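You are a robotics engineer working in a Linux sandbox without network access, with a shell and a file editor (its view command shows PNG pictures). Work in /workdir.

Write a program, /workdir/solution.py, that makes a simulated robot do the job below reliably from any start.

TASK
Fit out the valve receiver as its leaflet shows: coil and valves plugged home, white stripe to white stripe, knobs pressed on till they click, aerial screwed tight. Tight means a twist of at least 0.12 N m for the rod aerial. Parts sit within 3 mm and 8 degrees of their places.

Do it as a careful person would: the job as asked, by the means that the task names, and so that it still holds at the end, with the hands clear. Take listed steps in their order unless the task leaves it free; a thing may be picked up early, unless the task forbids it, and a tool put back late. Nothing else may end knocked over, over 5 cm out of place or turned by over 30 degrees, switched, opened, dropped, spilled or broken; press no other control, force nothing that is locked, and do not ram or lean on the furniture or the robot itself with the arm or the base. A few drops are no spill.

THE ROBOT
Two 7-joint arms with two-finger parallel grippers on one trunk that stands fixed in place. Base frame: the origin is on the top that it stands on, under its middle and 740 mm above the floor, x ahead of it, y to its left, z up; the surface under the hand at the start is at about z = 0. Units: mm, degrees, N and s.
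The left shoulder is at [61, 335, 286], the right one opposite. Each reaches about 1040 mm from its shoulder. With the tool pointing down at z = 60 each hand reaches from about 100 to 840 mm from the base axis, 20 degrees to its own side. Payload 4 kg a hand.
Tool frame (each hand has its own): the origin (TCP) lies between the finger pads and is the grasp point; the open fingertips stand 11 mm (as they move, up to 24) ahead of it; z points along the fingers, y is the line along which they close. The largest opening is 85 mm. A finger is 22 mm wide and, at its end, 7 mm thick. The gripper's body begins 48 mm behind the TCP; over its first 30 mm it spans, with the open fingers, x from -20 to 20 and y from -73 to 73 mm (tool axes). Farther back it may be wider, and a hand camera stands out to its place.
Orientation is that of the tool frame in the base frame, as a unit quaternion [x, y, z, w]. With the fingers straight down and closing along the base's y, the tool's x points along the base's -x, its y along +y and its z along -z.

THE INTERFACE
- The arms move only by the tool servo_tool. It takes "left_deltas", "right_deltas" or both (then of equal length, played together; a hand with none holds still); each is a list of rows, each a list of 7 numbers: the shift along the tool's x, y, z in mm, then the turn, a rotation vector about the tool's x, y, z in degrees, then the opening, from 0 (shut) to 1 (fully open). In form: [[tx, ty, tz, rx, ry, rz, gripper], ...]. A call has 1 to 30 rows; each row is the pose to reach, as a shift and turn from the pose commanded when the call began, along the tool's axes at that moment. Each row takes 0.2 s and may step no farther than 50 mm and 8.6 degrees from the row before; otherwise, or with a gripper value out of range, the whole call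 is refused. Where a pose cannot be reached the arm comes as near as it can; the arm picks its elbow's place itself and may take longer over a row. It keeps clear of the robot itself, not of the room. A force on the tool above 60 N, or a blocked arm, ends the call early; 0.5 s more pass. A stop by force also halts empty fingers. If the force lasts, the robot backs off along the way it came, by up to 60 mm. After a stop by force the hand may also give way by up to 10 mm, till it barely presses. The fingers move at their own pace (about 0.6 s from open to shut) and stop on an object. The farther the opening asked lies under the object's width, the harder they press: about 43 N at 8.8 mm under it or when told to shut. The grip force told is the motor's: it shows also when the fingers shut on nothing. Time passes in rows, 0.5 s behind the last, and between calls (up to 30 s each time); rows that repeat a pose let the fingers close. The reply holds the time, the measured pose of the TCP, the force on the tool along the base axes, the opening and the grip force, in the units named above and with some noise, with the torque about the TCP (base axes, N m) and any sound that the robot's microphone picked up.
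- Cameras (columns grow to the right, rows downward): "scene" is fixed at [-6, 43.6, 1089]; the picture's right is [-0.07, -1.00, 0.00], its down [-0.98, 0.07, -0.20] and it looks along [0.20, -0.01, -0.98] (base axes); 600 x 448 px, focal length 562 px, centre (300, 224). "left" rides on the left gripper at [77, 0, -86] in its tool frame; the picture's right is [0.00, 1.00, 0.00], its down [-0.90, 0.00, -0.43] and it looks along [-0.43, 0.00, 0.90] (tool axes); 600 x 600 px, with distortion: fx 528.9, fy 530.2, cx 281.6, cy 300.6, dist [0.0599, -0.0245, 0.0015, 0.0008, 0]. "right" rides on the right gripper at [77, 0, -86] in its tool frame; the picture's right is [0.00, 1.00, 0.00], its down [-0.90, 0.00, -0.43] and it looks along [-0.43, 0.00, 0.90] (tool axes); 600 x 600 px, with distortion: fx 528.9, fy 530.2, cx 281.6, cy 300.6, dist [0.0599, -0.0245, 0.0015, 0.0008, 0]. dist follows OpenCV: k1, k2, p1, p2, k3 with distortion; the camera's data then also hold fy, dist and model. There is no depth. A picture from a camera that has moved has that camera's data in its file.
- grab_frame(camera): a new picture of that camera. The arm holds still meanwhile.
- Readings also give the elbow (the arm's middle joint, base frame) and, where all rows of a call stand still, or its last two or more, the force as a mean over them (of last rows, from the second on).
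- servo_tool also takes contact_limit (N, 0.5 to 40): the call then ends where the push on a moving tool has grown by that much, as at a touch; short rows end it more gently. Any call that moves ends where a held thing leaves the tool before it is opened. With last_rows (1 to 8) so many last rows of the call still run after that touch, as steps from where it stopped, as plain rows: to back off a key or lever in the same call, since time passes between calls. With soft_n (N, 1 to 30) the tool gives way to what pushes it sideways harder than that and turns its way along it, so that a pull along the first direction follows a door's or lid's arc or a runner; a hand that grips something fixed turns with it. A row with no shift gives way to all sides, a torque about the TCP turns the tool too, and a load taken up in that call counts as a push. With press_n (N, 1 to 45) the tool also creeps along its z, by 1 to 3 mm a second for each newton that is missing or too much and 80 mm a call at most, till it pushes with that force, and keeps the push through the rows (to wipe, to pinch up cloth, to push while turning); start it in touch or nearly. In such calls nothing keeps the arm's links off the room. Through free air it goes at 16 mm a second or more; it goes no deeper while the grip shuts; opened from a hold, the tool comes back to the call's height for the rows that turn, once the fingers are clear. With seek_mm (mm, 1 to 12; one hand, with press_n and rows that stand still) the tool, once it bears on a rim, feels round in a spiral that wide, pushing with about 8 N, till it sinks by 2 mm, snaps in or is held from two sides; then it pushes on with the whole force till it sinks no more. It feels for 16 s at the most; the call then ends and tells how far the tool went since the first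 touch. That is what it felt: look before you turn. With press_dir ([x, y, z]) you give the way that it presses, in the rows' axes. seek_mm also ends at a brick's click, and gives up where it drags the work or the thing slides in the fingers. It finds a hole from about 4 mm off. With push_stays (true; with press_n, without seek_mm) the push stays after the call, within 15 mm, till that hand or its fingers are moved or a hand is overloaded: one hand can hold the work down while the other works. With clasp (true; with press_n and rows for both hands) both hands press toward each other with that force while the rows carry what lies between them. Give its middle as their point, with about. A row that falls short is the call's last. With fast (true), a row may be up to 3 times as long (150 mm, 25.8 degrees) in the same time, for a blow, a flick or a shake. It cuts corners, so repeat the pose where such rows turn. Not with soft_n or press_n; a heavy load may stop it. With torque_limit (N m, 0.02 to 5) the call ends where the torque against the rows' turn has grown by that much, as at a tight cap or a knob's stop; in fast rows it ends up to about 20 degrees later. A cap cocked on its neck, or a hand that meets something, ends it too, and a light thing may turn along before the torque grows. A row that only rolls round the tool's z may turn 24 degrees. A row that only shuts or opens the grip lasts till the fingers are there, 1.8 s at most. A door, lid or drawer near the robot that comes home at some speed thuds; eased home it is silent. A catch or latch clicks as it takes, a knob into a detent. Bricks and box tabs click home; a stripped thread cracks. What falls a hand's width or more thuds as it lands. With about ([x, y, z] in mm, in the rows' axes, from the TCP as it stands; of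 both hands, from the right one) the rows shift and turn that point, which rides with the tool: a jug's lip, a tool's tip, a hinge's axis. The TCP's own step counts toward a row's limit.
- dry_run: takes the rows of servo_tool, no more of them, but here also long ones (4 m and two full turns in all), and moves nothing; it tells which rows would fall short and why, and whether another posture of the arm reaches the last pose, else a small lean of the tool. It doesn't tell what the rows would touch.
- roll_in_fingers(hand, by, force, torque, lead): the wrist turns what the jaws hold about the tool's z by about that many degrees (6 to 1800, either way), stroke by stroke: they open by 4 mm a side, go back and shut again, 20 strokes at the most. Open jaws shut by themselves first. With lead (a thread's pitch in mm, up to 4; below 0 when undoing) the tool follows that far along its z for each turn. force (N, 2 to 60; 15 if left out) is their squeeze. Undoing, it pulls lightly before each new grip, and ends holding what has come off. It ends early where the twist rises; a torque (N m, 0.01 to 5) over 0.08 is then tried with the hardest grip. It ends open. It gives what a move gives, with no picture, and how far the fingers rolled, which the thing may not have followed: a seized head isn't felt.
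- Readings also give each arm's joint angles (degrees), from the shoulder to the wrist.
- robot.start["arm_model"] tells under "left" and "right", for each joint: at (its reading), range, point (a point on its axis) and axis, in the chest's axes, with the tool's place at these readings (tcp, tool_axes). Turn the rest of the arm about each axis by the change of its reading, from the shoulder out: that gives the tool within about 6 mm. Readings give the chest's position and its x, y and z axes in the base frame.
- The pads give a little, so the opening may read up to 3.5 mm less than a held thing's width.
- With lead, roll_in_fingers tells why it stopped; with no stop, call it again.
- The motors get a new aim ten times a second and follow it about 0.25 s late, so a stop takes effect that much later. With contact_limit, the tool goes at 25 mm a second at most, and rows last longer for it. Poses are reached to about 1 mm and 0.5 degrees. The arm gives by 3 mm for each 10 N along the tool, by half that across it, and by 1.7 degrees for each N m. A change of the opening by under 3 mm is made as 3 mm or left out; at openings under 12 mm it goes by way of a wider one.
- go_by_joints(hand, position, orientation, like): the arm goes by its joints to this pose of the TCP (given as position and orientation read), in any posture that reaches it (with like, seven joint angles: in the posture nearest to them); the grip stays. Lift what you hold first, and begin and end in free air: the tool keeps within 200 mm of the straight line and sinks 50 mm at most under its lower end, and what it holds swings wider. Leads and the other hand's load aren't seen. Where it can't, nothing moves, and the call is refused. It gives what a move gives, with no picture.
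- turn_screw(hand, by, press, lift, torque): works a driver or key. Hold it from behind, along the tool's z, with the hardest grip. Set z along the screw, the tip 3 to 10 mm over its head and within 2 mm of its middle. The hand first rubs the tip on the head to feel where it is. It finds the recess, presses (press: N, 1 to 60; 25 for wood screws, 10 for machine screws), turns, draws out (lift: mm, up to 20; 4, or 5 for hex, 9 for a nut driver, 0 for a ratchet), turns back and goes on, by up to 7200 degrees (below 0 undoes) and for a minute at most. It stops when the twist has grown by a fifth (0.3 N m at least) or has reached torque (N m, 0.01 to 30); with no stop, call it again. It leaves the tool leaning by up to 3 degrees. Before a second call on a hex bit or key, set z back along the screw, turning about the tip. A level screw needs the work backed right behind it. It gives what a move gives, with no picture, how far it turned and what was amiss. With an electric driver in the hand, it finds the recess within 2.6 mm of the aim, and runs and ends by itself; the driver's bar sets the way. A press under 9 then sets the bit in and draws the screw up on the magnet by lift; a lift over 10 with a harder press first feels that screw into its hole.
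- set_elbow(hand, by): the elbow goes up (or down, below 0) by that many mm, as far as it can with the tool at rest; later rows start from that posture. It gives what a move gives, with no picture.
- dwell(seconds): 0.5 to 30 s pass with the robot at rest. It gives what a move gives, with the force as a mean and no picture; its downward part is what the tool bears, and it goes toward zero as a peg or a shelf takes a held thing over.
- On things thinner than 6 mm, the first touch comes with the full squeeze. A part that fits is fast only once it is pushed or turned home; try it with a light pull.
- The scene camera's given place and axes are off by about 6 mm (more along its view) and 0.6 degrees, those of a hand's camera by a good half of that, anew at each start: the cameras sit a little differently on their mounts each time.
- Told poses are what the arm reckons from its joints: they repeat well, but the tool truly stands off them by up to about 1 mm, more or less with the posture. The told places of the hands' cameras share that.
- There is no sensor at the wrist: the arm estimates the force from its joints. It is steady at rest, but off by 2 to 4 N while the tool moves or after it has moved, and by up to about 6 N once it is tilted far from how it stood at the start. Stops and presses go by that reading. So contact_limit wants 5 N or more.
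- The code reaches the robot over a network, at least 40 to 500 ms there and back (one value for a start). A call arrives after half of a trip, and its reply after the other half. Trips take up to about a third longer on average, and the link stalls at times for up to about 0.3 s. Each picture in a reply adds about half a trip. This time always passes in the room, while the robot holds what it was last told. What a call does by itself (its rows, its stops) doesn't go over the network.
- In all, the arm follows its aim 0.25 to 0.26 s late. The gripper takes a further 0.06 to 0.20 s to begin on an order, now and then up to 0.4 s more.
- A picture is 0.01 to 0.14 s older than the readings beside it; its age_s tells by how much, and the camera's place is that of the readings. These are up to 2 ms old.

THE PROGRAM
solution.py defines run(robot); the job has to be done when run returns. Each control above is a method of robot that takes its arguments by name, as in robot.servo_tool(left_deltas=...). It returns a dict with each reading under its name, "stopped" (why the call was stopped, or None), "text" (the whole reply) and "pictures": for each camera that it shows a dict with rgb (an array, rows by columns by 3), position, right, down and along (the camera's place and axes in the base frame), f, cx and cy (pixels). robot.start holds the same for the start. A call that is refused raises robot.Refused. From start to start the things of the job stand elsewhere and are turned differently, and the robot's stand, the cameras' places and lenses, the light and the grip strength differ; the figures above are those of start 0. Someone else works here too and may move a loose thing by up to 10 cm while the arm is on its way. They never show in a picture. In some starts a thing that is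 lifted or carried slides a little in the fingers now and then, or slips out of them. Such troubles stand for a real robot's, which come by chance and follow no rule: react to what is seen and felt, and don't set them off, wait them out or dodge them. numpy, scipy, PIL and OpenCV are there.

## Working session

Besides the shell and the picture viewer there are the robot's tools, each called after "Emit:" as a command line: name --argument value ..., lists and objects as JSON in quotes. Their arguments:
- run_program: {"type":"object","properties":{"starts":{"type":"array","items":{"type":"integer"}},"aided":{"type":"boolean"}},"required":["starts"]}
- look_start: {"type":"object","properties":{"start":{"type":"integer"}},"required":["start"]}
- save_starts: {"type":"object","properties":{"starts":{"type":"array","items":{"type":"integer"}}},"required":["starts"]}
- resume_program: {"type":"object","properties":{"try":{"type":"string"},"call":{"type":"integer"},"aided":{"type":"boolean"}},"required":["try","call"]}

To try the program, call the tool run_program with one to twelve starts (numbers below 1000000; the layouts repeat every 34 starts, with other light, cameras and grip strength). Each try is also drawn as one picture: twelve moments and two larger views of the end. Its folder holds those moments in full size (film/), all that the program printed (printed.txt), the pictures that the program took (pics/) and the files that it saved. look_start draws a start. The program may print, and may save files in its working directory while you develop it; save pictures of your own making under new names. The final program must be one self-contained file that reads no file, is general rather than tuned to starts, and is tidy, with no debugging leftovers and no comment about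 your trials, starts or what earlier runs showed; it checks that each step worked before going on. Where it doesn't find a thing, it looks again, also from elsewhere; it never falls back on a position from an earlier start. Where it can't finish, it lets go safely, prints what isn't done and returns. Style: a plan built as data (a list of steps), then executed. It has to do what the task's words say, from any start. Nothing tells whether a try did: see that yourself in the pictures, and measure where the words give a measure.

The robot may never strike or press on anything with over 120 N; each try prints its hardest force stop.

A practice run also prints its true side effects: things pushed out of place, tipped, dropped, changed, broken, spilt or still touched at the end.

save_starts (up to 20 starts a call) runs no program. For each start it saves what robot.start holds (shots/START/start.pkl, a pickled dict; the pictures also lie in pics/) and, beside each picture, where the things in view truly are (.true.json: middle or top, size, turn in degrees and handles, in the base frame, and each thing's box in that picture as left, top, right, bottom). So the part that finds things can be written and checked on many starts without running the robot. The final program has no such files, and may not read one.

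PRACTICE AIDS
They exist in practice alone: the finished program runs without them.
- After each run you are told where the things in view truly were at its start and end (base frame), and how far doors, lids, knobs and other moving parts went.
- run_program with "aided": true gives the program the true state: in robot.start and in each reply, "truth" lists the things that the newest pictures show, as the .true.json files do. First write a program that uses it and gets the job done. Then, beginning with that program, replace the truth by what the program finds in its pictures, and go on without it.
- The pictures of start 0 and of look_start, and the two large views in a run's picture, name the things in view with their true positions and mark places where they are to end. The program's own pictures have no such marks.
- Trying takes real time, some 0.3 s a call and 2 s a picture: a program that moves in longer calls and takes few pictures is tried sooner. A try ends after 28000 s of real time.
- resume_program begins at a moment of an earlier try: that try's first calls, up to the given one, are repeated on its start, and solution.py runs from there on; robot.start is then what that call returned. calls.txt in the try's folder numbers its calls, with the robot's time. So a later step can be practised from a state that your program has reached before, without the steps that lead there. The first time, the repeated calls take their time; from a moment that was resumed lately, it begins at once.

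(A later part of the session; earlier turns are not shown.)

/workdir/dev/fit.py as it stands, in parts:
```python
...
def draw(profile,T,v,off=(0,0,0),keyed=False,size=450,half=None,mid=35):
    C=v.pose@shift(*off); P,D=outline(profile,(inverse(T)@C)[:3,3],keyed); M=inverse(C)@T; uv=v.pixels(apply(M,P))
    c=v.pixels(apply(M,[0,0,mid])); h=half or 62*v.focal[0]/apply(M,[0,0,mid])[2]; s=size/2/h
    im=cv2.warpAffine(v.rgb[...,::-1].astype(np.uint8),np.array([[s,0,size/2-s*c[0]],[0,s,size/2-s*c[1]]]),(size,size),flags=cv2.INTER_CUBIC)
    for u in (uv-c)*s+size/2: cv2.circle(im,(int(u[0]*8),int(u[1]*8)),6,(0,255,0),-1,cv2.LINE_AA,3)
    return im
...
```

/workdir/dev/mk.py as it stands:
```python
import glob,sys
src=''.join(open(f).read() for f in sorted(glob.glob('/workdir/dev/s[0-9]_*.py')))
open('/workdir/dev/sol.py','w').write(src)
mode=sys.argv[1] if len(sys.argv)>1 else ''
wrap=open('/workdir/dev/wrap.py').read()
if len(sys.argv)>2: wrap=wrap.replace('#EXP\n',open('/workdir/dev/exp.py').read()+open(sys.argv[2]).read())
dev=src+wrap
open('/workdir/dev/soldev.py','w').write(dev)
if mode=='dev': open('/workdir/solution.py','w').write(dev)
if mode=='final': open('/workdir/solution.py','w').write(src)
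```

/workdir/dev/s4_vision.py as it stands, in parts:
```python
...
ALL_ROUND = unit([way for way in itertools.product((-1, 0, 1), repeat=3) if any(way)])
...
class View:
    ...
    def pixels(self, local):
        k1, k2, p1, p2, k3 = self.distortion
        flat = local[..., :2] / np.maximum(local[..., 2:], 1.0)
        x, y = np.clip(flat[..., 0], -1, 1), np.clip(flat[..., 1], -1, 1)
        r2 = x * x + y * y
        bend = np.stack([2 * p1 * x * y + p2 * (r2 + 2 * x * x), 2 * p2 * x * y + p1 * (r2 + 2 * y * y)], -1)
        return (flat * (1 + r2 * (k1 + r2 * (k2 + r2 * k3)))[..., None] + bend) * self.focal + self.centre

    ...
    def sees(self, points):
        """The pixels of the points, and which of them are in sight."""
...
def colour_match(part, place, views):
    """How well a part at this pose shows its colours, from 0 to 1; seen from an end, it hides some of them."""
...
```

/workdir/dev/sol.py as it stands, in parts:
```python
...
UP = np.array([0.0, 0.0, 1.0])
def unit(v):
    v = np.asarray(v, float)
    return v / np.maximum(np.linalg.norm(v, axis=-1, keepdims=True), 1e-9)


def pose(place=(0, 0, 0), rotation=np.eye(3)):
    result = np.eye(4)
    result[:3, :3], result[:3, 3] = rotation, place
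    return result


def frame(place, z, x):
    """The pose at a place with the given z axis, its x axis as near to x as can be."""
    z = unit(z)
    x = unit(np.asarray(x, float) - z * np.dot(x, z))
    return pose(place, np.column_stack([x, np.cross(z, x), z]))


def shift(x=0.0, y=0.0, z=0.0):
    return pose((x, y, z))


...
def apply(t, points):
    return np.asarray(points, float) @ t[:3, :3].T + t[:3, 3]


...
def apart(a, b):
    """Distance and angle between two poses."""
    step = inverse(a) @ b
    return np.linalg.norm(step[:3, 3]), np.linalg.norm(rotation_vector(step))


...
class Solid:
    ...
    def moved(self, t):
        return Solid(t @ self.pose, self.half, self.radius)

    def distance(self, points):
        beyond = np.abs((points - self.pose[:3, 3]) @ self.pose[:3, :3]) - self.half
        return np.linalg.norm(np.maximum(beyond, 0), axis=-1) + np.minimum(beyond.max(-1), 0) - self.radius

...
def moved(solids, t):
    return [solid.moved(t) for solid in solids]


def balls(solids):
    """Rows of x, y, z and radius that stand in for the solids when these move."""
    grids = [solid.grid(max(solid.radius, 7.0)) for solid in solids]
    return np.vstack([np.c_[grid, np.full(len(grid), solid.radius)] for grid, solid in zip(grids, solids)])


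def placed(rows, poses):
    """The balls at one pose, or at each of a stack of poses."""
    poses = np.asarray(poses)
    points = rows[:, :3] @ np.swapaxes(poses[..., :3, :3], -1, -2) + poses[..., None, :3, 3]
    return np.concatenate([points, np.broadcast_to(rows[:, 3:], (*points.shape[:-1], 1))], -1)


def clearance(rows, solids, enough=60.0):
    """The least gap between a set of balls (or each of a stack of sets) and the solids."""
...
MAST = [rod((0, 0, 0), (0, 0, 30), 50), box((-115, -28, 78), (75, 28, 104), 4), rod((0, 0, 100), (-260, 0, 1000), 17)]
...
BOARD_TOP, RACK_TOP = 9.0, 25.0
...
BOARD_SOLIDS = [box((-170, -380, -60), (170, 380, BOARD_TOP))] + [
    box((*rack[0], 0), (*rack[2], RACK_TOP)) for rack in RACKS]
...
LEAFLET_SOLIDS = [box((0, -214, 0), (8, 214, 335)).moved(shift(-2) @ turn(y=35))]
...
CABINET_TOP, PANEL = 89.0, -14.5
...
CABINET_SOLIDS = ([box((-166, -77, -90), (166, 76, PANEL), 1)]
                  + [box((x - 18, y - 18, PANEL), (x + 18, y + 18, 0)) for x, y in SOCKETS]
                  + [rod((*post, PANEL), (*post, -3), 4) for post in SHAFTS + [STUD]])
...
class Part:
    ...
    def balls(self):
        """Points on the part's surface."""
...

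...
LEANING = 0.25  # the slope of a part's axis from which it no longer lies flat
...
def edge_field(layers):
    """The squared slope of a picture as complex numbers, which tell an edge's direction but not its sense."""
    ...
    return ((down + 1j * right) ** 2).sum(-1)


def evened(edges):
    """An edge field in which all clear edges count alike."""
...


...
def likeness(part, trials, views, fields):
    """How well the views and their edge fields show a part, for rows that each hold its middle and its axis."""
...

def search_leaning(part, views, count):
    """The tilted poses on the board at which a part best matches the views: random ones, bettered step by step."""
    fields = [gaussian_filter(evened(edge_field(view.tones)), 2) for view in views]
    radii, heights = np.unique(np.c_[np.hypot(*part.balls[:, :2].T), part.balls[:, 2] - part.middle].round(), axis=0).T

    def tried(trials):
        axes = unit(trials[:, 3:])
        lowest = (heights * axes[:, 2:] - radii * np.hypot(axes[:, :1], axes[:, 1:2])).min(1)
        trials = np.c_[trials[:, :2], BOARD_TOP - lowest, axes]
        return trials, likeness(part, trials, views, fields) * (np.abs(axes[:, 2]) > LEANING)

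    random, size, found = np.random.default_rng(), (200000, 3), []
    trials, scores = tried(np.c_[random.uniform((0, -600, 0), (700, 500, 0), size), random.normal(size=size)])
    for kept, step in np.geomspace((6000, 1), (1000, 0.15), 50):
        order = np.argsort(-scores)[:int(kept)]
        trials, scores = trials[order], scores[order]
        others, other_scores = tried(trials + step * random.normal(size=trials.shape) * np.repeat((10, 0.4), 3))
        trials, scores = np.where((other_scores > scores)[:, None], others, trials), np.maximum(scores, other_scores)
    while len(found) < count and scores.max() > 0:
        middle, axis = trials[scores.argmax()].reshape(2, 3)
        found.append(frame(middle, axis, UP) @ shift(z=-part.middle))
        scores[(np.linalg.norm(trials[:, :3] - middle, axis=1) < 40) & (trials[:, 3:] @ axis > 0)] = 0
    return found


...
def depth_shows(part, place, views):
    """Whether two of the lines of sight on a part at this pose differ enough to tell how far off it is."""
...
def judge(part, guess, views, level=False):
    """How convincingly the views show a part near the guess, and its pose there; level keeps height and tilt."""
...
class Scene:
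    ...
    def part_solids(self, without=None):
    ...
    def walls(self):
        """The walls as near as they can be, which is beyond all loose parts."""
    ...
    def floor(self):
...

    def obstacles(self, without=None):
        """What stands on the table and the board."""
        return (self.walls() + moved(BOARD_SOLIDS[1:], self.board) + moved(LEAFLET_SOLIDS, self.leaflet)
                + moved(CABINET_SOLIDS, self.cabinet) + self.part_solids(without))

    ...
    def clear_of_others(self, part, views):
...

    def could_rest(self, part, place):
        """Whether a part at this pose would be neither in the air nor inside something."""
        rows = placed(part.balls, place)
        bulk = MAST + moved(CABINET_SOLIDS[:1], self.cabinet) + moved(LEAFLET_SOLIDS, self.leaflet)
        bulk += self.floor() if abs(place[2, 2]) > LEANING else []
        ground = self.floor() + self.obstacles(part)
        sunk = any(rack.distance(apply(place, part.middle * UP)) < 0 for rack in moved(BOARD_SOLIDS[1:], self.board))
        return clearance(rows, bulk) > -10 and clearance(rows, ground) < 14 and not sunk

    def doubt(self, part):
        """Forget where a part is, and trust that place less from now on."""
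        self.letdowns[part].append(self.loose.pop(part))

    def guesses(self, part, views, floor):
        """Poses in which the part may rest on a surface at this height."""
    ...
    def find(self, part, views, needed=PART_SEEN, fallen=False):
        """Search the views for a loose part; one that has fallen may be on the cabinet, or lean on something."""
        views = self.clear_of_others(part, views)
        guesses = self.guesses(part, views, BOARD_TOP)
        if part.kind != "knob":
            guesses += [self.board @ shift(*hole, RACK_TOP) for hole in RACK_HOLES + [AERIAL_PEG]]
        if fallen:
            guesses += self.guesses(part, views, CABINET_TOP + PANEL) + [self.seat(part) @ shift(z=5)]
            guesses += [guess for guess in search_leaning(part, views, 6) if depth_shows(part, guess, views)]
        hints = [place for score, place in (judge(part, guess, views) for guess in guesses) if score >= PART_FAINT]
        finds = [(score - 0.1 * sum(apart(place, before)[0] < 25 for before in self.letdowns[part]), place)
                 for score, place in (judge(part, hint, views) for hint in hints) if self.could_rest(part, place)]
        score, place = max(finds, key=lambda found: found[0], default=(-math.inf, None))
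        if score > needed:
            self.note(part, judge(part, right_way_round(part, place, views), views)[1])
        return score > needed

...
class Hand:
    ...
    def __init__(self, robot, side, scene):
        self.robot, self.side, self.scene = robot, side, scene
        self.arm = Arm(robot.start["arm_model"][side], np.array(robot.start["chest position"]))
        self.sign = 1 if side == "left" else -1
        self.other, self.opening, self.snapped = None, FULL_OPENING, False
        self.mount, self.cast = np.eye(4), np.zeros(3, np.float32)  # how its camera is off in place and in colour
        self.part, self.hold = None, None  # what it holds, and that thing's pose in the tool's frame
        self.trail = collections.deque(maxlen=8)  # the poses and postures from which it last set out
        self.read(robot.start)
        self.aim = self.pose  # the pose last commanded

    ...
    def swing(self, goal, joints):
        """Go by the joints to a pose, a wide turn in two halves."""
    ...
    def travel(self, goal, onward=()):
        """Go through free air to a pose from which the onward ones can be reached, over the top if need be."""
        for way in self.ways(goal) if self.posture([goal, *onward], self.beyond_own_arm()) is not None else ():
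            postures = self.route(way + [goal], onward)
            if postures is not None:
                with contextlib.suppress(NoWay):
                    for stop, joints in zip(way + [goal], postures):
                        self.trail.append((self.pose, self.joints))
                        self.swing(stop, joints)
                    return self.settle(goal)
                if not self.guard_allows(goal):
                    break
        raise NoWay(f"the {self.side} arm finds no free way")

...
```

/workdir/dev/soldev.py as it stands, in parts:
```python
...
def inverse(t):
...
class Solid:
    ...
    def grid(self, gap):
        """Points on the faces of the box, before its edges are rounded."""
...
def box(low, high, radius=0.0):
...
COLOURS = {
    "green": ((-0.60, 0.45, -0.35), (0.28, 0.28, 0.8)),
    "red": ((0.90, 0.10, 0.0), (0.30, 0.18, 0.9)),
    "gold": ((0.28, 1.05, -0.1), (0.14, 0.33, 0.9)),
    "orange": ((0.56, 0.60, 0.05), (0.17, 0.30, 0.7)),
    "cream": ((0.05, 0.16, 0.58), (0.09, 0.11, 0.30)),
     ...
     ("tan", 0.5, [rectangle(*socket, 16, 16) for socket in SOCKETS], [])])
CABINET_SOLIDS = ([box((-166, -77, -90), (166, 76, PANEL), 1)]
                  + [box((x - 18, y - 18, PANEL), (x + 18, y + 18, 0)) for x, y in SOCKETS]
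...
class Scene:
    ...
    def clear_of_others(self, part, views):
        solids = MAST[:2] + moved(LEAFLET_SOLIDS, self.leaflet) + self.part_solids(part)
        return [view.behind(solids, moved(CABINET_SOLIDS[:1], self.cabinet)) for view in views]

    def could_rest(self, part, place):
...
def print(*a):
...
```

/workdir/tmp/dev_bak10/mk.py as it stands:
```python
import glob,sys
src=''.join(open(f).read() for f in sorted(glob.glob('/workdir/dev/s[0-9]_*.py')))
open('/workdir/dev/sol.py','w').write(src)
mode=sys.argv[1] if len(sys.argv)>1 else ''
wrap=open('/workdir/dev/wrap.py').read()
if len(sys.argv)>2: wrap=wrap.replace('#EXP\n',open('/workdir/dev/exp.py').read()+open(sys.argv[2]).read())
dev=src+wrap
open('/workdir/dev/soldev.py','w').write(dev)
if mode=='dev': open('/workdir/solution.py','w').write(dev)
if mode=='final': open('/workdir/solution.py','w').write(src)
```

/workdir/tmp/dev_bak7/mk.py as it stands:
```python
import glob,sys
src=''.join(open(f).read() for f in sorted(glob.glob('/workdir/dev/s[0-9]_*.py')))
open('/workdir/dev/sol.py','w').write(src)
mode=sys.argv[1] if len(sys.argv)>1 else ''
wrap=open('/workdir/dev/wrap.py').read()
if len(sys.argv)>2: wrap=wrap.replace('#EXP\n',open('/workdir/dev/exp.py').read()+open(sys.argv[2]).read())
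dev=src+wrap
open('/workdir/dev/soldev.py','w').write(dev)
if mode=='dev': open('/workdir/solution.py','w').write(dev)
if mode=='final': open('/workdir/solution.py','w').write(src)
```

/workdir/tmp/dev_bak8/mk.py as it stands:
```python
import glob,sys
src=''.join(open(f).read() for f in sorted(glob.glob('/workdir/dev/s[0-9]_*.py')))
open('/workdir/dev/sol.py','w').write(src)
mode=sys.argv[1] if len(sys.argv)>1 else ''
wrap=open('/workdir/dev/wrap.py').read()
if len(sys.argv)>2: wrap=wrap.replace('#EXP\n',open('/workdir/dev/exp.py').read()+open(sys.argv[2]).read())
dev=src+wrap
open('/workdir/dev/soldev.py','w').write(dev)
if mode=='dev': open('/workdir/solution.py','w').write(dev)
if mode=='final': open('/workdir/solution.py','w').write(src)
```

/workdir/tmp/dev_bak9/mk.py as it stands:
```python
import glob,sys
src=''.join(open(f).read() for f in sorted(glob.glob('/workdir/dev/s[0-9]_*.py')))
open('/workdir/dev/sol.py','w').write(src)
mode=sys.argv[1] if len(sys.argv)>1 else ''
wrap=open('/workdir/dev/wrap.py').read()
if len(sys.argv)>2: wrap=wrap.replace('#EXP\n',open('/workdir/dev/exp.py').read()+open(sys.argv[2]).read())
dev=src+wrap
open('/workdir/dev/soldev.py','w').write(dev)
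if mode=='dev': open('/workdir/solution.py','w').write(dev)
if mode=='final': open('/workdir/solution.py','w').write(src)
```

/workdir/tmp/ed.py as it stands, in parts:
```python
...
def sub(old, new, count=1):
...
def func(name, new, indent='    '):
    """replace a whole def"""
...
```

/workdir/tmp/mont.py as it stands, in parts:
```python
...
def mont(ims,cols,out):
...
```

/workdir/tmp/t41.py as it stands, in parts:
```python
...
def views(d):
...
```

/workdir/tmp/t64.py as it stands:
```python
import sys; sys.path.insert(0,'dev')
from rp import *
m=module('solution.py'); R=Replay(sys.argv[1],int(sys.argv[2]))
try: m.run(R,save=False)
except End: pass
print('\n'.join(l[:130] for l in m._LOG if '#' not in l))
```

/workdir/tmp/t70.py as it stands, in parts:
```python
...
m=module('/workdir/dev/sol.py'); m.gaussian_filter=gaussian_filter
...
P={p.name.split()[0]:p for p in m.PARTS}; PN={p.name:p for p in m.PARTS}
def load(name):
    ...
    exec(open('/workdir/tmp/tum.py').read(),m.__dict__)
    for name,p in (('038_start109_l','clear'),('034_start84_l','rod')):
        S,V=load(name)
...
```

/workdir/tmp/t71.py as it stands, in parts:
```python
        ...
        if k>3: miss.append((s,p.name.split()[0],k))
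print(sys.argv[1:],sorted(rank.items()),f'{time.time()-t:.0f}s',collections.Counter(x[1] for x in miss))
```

```bash
cd /workdir/tmp && cat > e95.py <<'EOF'
from ed import *
sub('''                        self.trail.append((self.pose, self.joints))
                        self.swing(stop, joints)
''','''                        self.swing(stop, joints)
                        self.trail.append((self.pose, self.joints))
''')
sub("# the poses and postures from which it last set out","# the last stops of its long ways, with their postures")
func('search_leaning', '''
def search_fallen(part, views, cabinet, count):
    """The poses, leaning on the board or lying on the cabinet, at which a part best matches the views.

    Random ones are sifted and bettered step by step.
    """
    fields = [gaussian_filter(evened(edge_field(view.tones)), 2) for view in views]
    radii, heights = np.unique(np.c_[np.hypot(*part.balls[:, :2].T), part.balls[:, 2] - part.middle].round(), axis=0).T

    def tried(trials):
        axes, on_top = unit(trials[:, 3:]), cabinet.distance(trials[:, :3] * (1, 1, 0) + cabinet.pose[2, 3] * UP) < 0
        lowest = (heights * axes[:, 2:] - radii * np.hypot(axes[:, :1], axes[:, 1:2])).min(1)
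        trials = np.c_[trials[:, :2], np.where(on_top, CABINET_TOP + PANEL, BOARD_TOP) - lowest, axes]
        return trials, likeness(part, trials, views, fields) * (on_top | (np.abs(axes[:, 2]) > LEANING))

    random, size, found = np.random.default_rng(), (200000, 3), []
    trials, scores = tried(np.c_[random.uniform((0, -600, 0), (700, 500, 0), size), random.normal(size=size)])
    for kept, step in np.geomspace((6000, 1), (1000, 0.15), 50):
        order = np.argsort(-scores)[:int(kept)]
        trials, scores = trials[order], scores[order]
        others, other_scores = tried(trials + step * random.normal(size=trials.shape) * np.repeat((10, 0.4), 3))
        trials, scores = np.where((other_scores > scores)[:, None], others, trials), np.maximum(scores, other_scores)
    while len(found) < count and scores.max() > 0:
        middle, axis = trials[scores.argmax()].reshape(2, 3)
        found.append(frame(middle, axis, UP) @ shift(z=-part.middle))
        scores[(np.linalg.norm(trials[:, :3] - middle, axis=1) < 40) & (trials[:, 3:] @ axis > 0)] = 0
    return found
''', indent='')
sub('''            guesses += [guess for guess in search_leaning(part, views, 6) if depth_shows(part, guess, views)]
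''','''            guesses += [guess for guess in search_fallen(part, views, CABINET_SOLIDS[0].moved(self.cabinet), 8)
                        if depth_shows(part, guess, views)]
''')
func('obstacles','''
    def things(self, without=None):
        """What stands on the table and the board."""
        return (moved(BOARD_SOLIDS[1:], self.board) + moved(LEAFLET_SOLIDS, self.leaflet)
                + moved(CABINET_SOLIDS, self.cabinet) + self.part_solids(without))

    def obstacles(self, without=None):
        return self.walls() + self.things(without)
''')
func('could_rest','''
    def could_rest(self, part, place):
        """Whether a part at this pose would be neither in the air nor inside something."""
        rows = placed(part.balls, place)
        bulk = MAST + moved(CABINET_SOLIDS[:1], self.cabinet) + moved(LEAFLET_SOLIDS, self.leaflet)
        bulk += self.floor() if abs(place[2, 2]) > LEANING else []
        sunk = any(rack.distance(apply(place, part.middle * UP)) < 0 for rack in moved(BOARD_SOLIDS[1:], self.board))
        return clearance(rows, bulk) > -10 and clearance(rows, self.floor() + self.things(part)) < 14 and not sunk

    def distrust(self, part, place):
        """How much less a find counts where the part was not after all, or far off the board."""
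        astray = BOARD_SOLIDS[0].moved(self.board).distance(apply(place, part.middle * UP)) > 150
        return 0.1 * sum(apart(place, before)[0] < 25 for before in self.letdowns[part]) + 0.07 * astray
''')
sub('''        finds = [(score - 0.1 * sum(apart(place, before)[0] < 25 for before in self.letdowns[part]), place)
''','''        finds = [(score - self.distrust(part, place), place)
''')
EOF
python e95.py && cd .. && python dev/mk.py && awk 'length>120' dev/sol.py; cd tmp; cat > t80.py <<'EOF'
from t70 import *
C=[('038_start109_l','clear',(375,172,54)),('034_start84_l','rod',(458,125,52)),('c102','clear',(265,-21,55)),('g102','green',(287,-22,48)),('s108','silver',(188,-101,47)),('r107','red',(343,-62,48)),('c109','clear',(400,34,53)),('g109','gold',(348,-145,47)),('s110','silver',(184,7,86)),('s108b','silver',(379,30,53))]
for name,p,c in C[int(sys.argv[1])::2]:
    S,V=load(name); p=P[p]
    for q in S.seated: S.loose.pop(q,None)
    for k in range(3):
        S.loose.pop(p,None); t=time.time(); S.find(p,V,-9,fallen=True); T=S.loose.get(p)
        print(name,len(V),f'{time.time()-t:.0f}s','none' if T is None else (m.apply(T,p.middle*m.UP)-c,T[:3,2],round(m.judge(p,T,S.clear_of_others(p,V))[0],2)),flush=True)
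EOF
(python t80.py 0 > o0.txt & python t80.py 1 > o1.txt; wait); cat o0.txt o1.txt
```

```text
038_start109_l 12 16s (array([-0.03, -0.42,  0.21]), array([ 0.59, -0.14, -0.79]), np.float64(0.36))
038_start109_l 12 16s (array([-0.06, -0.43,  0.18]), array([ 0.59, -0.14, -0.79]), np.float64(0.37))
038_start109_l 12 16s (array([-0.03, -0.46,  0.15]), array([ 0.59, -0.14, -0.79]), np.float64(0.37))
c102 12 16s (array([-0.33, -0.21,  0.88]), array([ 0.08,  0.49, -0.87]), np.float64(0.36))
c102 12 13s (array([ 25.89, -32.14,  68.9 ]), array([ 0.58, -0.24,  0.78]), np.float64(0.22))
c102 12 12s (array([-0.38, -0.21,  0.67]), array([ 0.08,  0.49, -0.87]), np.float64(0.36))
s108 12 16s (array([1.79, 1.95, 2.07]), array([-0.28,  0.04, -0.96]), np.float64(0.26))
s108 12 17s (array([1.79, 1.94, 2.06]), array([-0.29,  0.04, -0.96]), np.float64(0.26))
s108 12 16s (array([1.83, 1.96, 2.09]), array([-0.28,  0.04, -0.96]), np.float64(0.26))
c109 4 8s (array([-20.24, -42.78,  44.97]), array([ 0.14, -0.99, -0.06]), np.float64(0.23))
c109 4 8s (array([-20.24, -42.78,  44.97]), array([ 0.14, -0.99, -0.06]), np.float64(0.23))
c109 4 8s (array([-20.24, -42.78,  44.97]), array([ 0.14, -0.99, -0.06]), np.float64(0.23))
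s110 12 18s (array([13.53, -4.66,  6.3 ]), array([-0.96,  0.16, -0.24]), np.float64(0.26))
s110 12 17s (array([18.  , -3.81,  4.07]), array([-0.92,  0.21, -0.34]), np.float64(0.26))
s110 12 18s (array([10.58, -3.27,  4.58]), array([-0.96,  0.02, -0.29]), np.float64(0.24))
034_start84_l 12 15s (array([ 0.06, -0.12, -0.13]), array([ 0.56,  0.54, -0.63]), np.float64(0.51))
034_start84_l 12 15s (array([ 0.07, -0.12, -0.13]), array([ 0.56,  0.54, -0.63]), np.float64(0.51))
034_start84_l 12 16s (array([-3.04,  0.27,  8.58]), array([ 0.53,  0.44, -0.72]), np.float64(0.35))
g102 4 9s (array([1.45, 3.64, 9.16]), array([ 0.04,  0.39, -0.92]), np.float64(0.38))
g102 4 8s (array([0.38, 0.86, 2.54]), array([ 0.05,  0.48, -0.88]), np.float64(0.38))
g102 4 8s (array([ 1.48,  3.88, 10.6 ]), array([ 0.04,  0.37, -0.93]), np.float64(0.37))
r107 4 7s (array([ 2.38, -0.1 , -1.59]), array([ 0.34,  0.08, -0.94]), np.float64(0.34))
r107 4 7s (array([-2.12,  1.15,  0.92]), array([ 0.5 , -0.04, -0.87]), np.float64(0.55))
r107 4 6s (array([ 2.37, -0.09, -1.59]), array([ 0.34,  0.08, -0.94]), np.float64(0.34))
g109 4 8s (array([-59.1 , -75.78,  83.43]), array([0.05, 0.02, 1.  ]), np.float64(0.31))
g109 4 7s (array([-59.1 , -75.78,  83.43]), array([0.05, 0.02, 1.  ]), np.float64(0.31))
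g109 4 8s (array([-59.1 , -75.78,  83.43]), array([0.05, 0.02, 1.  ]), np.float64(0.31))
s108b 12 16s (array([-140.29,   32.16,   51.61]), array([-0.06, -0.94, -0.33]), np.float64(0.23))
s108b 12 16s (array([298.39,  69.01, -31.27]), array([-0.99,  0.01, -0.15]), np.float64(0.2))
s108b 12 18s (array([-105.65,   21.37,   52.07]), array([ 0.95, -0.07, -0.3 ]), np.float64(0.23))
```

```bash
cd /workdir/tmp && cp -r ../dev dev_bak11 && cat > e96.py <<'EOF'
from ed import *
func('behind','''
    def silhouette(self, solid):
        """Which pixels a solid covers, and the depth of its nearest point."""
        points = solid.moved(inverse(self.pose)).grid(80.0)[:, None] + (solid.radius + 1) * ALL_ROUND
        points, covered = points[points[..., 2] > 15], np.zeros(self.blocked.shape, np.uint8)
        if len(points) > 2:
            cv2.fillConvexPoly(covered, cv2.convexHull(self.pixels(points).astype(np.int32)), 1)
        return covered > 0, points[:, 2].min(initial=np.inf)

    def behind(self, solids, walls=()):
        """The same view, with small solids and large walls hiding what lies behind them."""
        view = copy.copy(self)
        view.blocked, view.solids = self.blocked.copy(), self.solids + solids
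        view.walls = self.walls + moved(walls, inverse(self.pose))
        for covered, depth in map(self.silhouette, solids):
            view.blocked[covered] = np.minimum(view.blocked[covered], depth)
        return view

    def dimmed(self, solid):
        """The same view with a large black solid made darker, for it has made its surroundings seem dark."""
        view, (covered, _) = copy.copy(self), self.silhouette(solid)
        if covered.any():
            view.tones = self.tones.copy()
            view.tones[covered, 2] -= np.clip(np.median(self.tones[covered, 2]) - COLOURS["black"][0][2], 0, 0.6)
        return view
''')
sub('''        return [view.behind(solids, moved(CABINET_SOLIDS[:1], self.cabinet)) for view in views]
''','''        panel = box((-158, -70, PANEL), (158, 68, PANEL + 1)).moved(self.cabinet)
        return [view.behind(solids, moved(CABINET_SOLIDS[:1], self.cabinet)).dimmed(panel) for view in views]
''')
EOF
python e96.py && cd .. && python dev/mk.py && cd tmp && (python t80.py 0 > o0.txt & python t80.py 1 > o1.txt; wait); cat o0.txt o1.txt | sed 's/array//g; s/np.float64//'
```

```text
038_start109_l 12 18s (([-0.03, -0.43,  0.18]), ([ 0.59, -0.14, -0.79]), (0.36))
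038_start109_l 12 18s (([-0.04, -0.42,  0.21]), ([ 0.59, -0.14, -0.79]), (0.36))
038_start109_l 12 15s (([-0.02, -0.42,  0.22]), ([ 0.59, -0.14, -0.79]), (0.36))
c102 12 15s (([-0.35, -0.23,  0.79]), ([ 0.08,  0.49, -0.87]), (0.35))
c102 12 16s (([-0.34, -0.22,  0.8 ]), ([ 0.08,  0.49, -0.87]), (0.34))
c102 12 17s (([-0.4 , -0.22,  0.67]), ([ 0.08,  0.49, -0.87]), (0.34))
s108 12 19s (([1.8 , 1.97, 2.1 ]), ([-0.28,  0.04, -0.96]), (0.26))
s108 12 18s (([1.81, 1.94, 2.07]), ([-0.28,  0.04, -0.96]), (0.26))
s108 12 17s (([1.82, 1.96, 2.05]), ([-0.28,  0.04, -0.96]), (0.26))
c109 4 6s (([-20.24, -42.78,  44.97]), ([ 0.14, -0.99, -0.06]), (0.23))
c109 4 6s (([-20.24, -42.78,  44.97]), ([ 0.14, -0.99, -0.06]), (0.23))
c109 4 6s (([-20.24, -42.78,  44.97]), ([ 0.14, -0.99, -0.06]), (0.23))
s110 12 16s (([-2.12,  0.18, -1.62]), ([-0.99, -0.12,  0.02]), (0.37))
s110 12 17s (([-2.13,  0.2 , -1.67]), ([-0.99, -0.12,  0.02]), (0.37))
s110 12 17s (([0.01, 0.72, 3.11]), ([-0.86, -0.1 , -0.5 ]), (0.28))
034_start84_l 12 17s (([ 0.05, -0.22, -0.22]), ([ 0.56,  0.54, -0.63]), (0.49))
034_start84_l 12 16s (([ 0.04, -0.16, -0.13]), ([ 0.56,  0.54, -0.63]), (0.49))
034_start84_l 12 14s (([ 0.04, -0.17, -0.15]), ([ 0.56,  0.54, -0.63]), (0.49))
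g102 4 8s (([0.4 , 0.84, 2.72]), ([ 0.05,  0.48, -0.88]), (0.38))
g102 4 9s (([0.39, 0.84, 2.67]), ([ 0.05,  0.48, -0.88]), (0.38))
g102 4 9s (([0.42, 0.82, 2.65]), ([ 0.05,  0.48, -0.88]), (0.38))
r107 4 8s (([-2.14,  1.16,  0.83]), ([ 0.5 , -0.04, -0.87]), (0.55))
r107 4 8s (([-2.11,  1.16,  0.81]), ([ 0.5 , -0.04, -0.87]), (0.55))
r107 4 9s (([-2.12,  1.16,  0.84]), ([ 0.5 , -0.04, -0.87]), (0.55))
g109 4 9s (([-59.1 , -75.78,  83.43]), ([0.05, 0.02, 1.  ]), (0.31))
g109 4 9s (([-59.1 , -75.78,  83.43]), ([0.05, 0.02, 1.  ]), (0.31))
g109 4 9s (([ 0.26,  2.14, -1.55]), ([ 0.06, -0.53, -0.85]), (0.41))
s108b 12 18s (([-124.14, -173.58,   55.24]), ([-0.13, -0.67, -0.73]), (0.2))
s108b 12 16s (([298.39,  69.01, -31.27]), ([-0.99,  0.01, -0.15]), (0.2))
s108b 12 15s (([-124.43, -173.05,   55.34]), ([-0.11, -0.68, -0.73]), (0.2))
```

```bash
cd /workdir/tmp && cat > t81.py <<'EOF'
from t70 import *
ims=[]
for name,pn,c,a in (('s108b','silver',(379,30,53),(43,4,-90)),('s108','silver',(190,-99,49),(-28,4,-96)),('g109','gold',(289,-221,130),(0,0,1))):
    S,V=load(name); p=P[pn]; S.loose.pop(p,None); W=S.clear_of_others(p,V); T=m.frame(c,a,(1,0,1))@m.shift(z=-p.middle)
    for _ in range(3): s,T=m.judge(p,T,W)
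    F=[gaussian_filter(m.evened(m.edge_field(v.tones)),2) for v in W]; c=m.apply(T,p.middle*m.UP)
    print(name,s,m.colour_match(p,T,W),m.likeness(p,np.r_[c,T[:3,2]][None],W,F),c,T[:3,2],S.could_rest(p,T),{q.name:t[:3,3].round() for q,t in S.loose.items()})
    ims+=[draw(m,p,T,v,300,70,name) for v in W if v.sees(c[None])[1][0]]
mont(ims,4,'a.png')
EOF
python t81.py
```

```text
s108b 0.328132470136251 0.5225119023361416 [0.21] [379.08  31.31  54.11] [ 0.44  0.05 -0.9 ] True {'red valve': array([233., 145.,  26.]), 'orange knob': array([ 297., -440.,    8.]), 'green coil': array([ 523., -151.,   26.]), 'cream knob': array([482., 238.,  11.]), 'clear valve': array([528., 231.,  25.])}
s108 0.2600457603451639 0.1830447481638703 [0.16] [189.79 -98.99  49.07] [-0.29  0.05 -0.96] True {'red valve': array([231., 146.,  24.]), 'orange knob': array([ 299., -439.,   11.]), 'green coil': array([ 523., -149.,   27.]), 'rod aerial': array([ 282., -328.,   21.]), 'gold valve': array([ 476., -373.,   31.]), 'cream knob': array([482., 238.,  11.]), 'clear valve': array([527., 232.,  25.])}
g109 0.3081549754267876 0.309541468051105 [0.] [ 288.79 -220.74  129.1 ] [0.04 0.03 1.  ] True {'red valve': array([190., 365.,  21.]), 'orange knob': array([ 396., -333.,    9.]), 'rod aerial': array([ 282., -232.,   24.]), 'cream knob': array([492., 212.,   9.]), 'silver valve': array([502., 273.,  24.])}
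```

View /workdir/tmp/a.png

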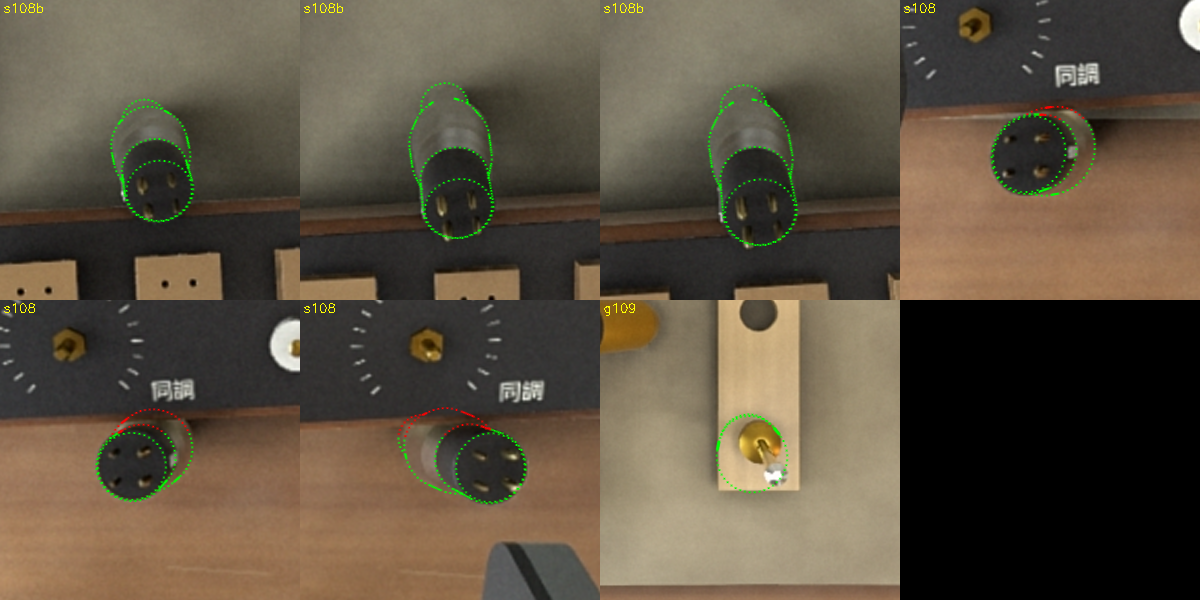

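```bash
cd /workdir/tmp && cat > e97.py <<'EOF'
from ed import *
func('things','')
func('obstacles','''
    def obstacles(self, without=None):
        """What stands on the table and the board."""
        return (self.walls() + moved(BOARD_SOLIDS[1:], self.board) + moved(LEAFLET_SOLIDS, self.leaflet)
                + moved(CABINET_SOLIDS, self.cabinet) + self.part_solids(without))
''')
func('could_rest','''
    def could_rest(self, part, place):
        """Whether a part at this pose would be neither in the air nor inside something."""
        rows, racks = placed(part.balls, place), moved(BOARD_SOLIDS[1:], self.board)
        bulk = MAST + moved(CABINET_SOLIDS, self.cabinet) + moved(LEAFLET_SOLIDS, self.leaflet)
        bulk += self.floor() if abs(place[2, 2]) > LEANING else []
        sunk = any(rack.distance(apply(place, part.middle * UP)) < 0 for rack in racks)
        return clearance(rows, bulk) > -10 and clearance(rows, bulk + racks + self.floor()) < 14 and not sunk
''')
sub('''            guesses += [guess for guess in search_fallen(part, views, CABINET_SOLIDS[0].moved(self.cabinet), 8)
                        if depth_shows(part, guess, views)]
''','''            guesses += search_fallen(part, views, CABINET_SOLIDS[0].moved(self.cabinet), 8)
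''')
sub('''        panel = box((-158, -70, PANEL), (158, 68, PANEL + 1)).moved(self.cabinet)
        return [view.behind(solids, moved(CABINET_SOLIDS[:1], self.cabinet)).dimmed(panel) for view in views]
''','''        case, panel = moved([CABINET_SOLIDS[0], PANEL_FACE], self.cabinet)
        return [view.behind(solids, [case]).dimmed(panel) for view in views]
''')
sub('''CABINET_SOLIDS = (''','''PANEL_FACE = box((-158, -70, PANEL), (158, 68, PANEL))
CABINET_SOLIDS = (''')
EOF
python e97.py && cd .. && python dev/mk.py && grep -n -B4 -A6 "def obstacles" dev/s5_scene.py; cd tmp && (python t80.py 0 > o0.txt & python t80.py 1 > o1.txt; wait); cat o0.txt o1.txt | sed 's/array//g; s/np.float64//'
```

```text
66-    def floor(self):
67-        return TABLE + moved(BOARD_SOLIDS[:1], self.board)
68-
69-
70:    def obstacles(self, without=None):
71-        """What stands on the table and the board."""
72-        return (self.walls() + moved(BOARD_SOLIDS[1:], self.board) + moved(LEAFLET_SOLIDS, self.leaflet)
73-                + moved(CABINET_SOLIDS, self.cabinet) + self.part_solids(without))
74-
75-    def solids(self):
76-        if self.cabinet is None:
038_start109_l 12 16s (([-0.05, -0.44,  0.15]), ([ 0.59, -0.14, -0.79]), (0.37))
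038_start109_l 12 15s (([-0.03, -0.43,  0.18]), ([ 0.59, -0.14, -0.79]), (0.36))
038_start109_l 12 16s (([-0.03, -0.43,  0.18]), ([ 0.59, -0.14, -0.79]), (0.36))
c102 12 16s (([ 33.53, -34.3 ,  71.06]), ([ 0.76, -0.23,  0.61]), (0.21))
c102 12 17s (([-0.38, -0.25,  0.76]), ([ 0.08,  0.49, -0.87]), (0.34))
c102 12 17s (([-0.37, -0.23,  0.71]), ([ 0.08,  0.49, -0.87]), (0.35))
s108 12 20s (([1.83, 1.95, 2.08]), ([-0.28,  0.04, -0.96]), (0.26))
s108 12 20s (([1.83, 1.98, 2.09]), ([-0.28,  0.05, -0.96]), (0.26))
s108 12 19s (([1.79, 1.98, 2.09]), ([-0.28,  0.05, -0.96]), (0.26))
c109 4 9s (([ 1.56, -1.33,  1.54]), ([ 0.49,  0.06, -0.87]), (0.41))
c109 4 8s (([ 1.56, -1.32,  1.5 ]), ([ 0.49,  0.06, -0.87]), (0.4))
c109 4 9s (([ 1.57, -1.34,  1.54]), ([ 0.49,  0.06, -0.87]), (0.41))
s110 12 14s (([-2.1 ,  0.19, -1.63]), ([-0.99, -0.12,  0.02]), (0.38))
s110 12 11s (([-2.13,  0.17, -1.61]), ([-0.99, -0.12,  0.02]), (0.38))
s110 12 13s (([0.43, 0.62, 4.15]), ([-0.86, -0.12, -0.5 ]), (0.28))
034_start84_l 12 15s (([-2.99,  0.25,  8.46]), ([ 0.53,  0.44, -0.72]), (0.34))
034_start84_l 12 14s (([ 0.06, -0.14, -0.14]), ([ 0.56,  0.54, -0.63]), (0.49))
034_start84_l 12 15s (([ 0.06, -0.13, -0.13]), ([ 0.56,  0.54, -0.63]), (0.49))
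g102 4 9s (([ 1.59,  3.92, 10.93]), ([ 0.03,  0.37, -0.93]), (0.36))
g102 4 9s (([0.4 , 0.85, 2.64]), ([ 0.05,  0.48, -0.88]), (0.38))
g102 4 9s (([0.41, 0.82, 2.73]), ([ 0.05,  0.48, -0.88]), (0.38))
r107 4 9s (([-2.12,  1.16,  0.87]), ([ 0.5 , -0.04, -0.87]), (0.55))
r107 4 10s (([-2.13,  1.17,  0.81]), ([ 0.5 , -0.04, -0.87]), (0.55))
r107 4 9s (([-2.11,  1.17,  0.8 ]), ([ 0.5 , -0.04, -0.87]), (0.55))
g109 4 10s (([-146.95, -373.54,   13.42]), ([-0.01,  0.08,  1.  ]), (0.33))
g109 4 9s (([ 0.56, -1.48, -1.62]), ([ 0.06, -0.4 , -0.91]), (0.38))
g109 4 10s (([ 0.8 , -1.45, -1.5 ]), ([ 0.05, -0.4 , -0.92]), (0.37))
s108b 12 20s (([ 4.08,  2.22, -1.75]), ([ 0.34,  0.02, -0.94]), (0.23))
s108b 12 19s (([0.1 , 1.34, 0.91]), ([ 0.44,  0.05, -0.89]), (0.33))
s108b 12 19s (([0.1 , 1.32, 1.2 ]), ([ 0.44,  0.05, -0.89]), (0.33))
```

```bash
cd /workdir && sed -i '68d' dev/s5_scene.py && python dev/mk.py dev && awk 'length>120' dev/sol.py; python tmp/t64.py runs/038_start102 60 2>&1 | tail -4; grep -c "x_lean" solution.py
```

```text
  81.3 > push_home green coil
  81.3   > pick_up green coil
  81.3     > close_in green coil
  81.3       choose_grasp green coil right cost 12  w 32/52 at [ 441.2 -226.5   41.5] lean 2 on part [-13.2  -0.   54. ]
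0
```

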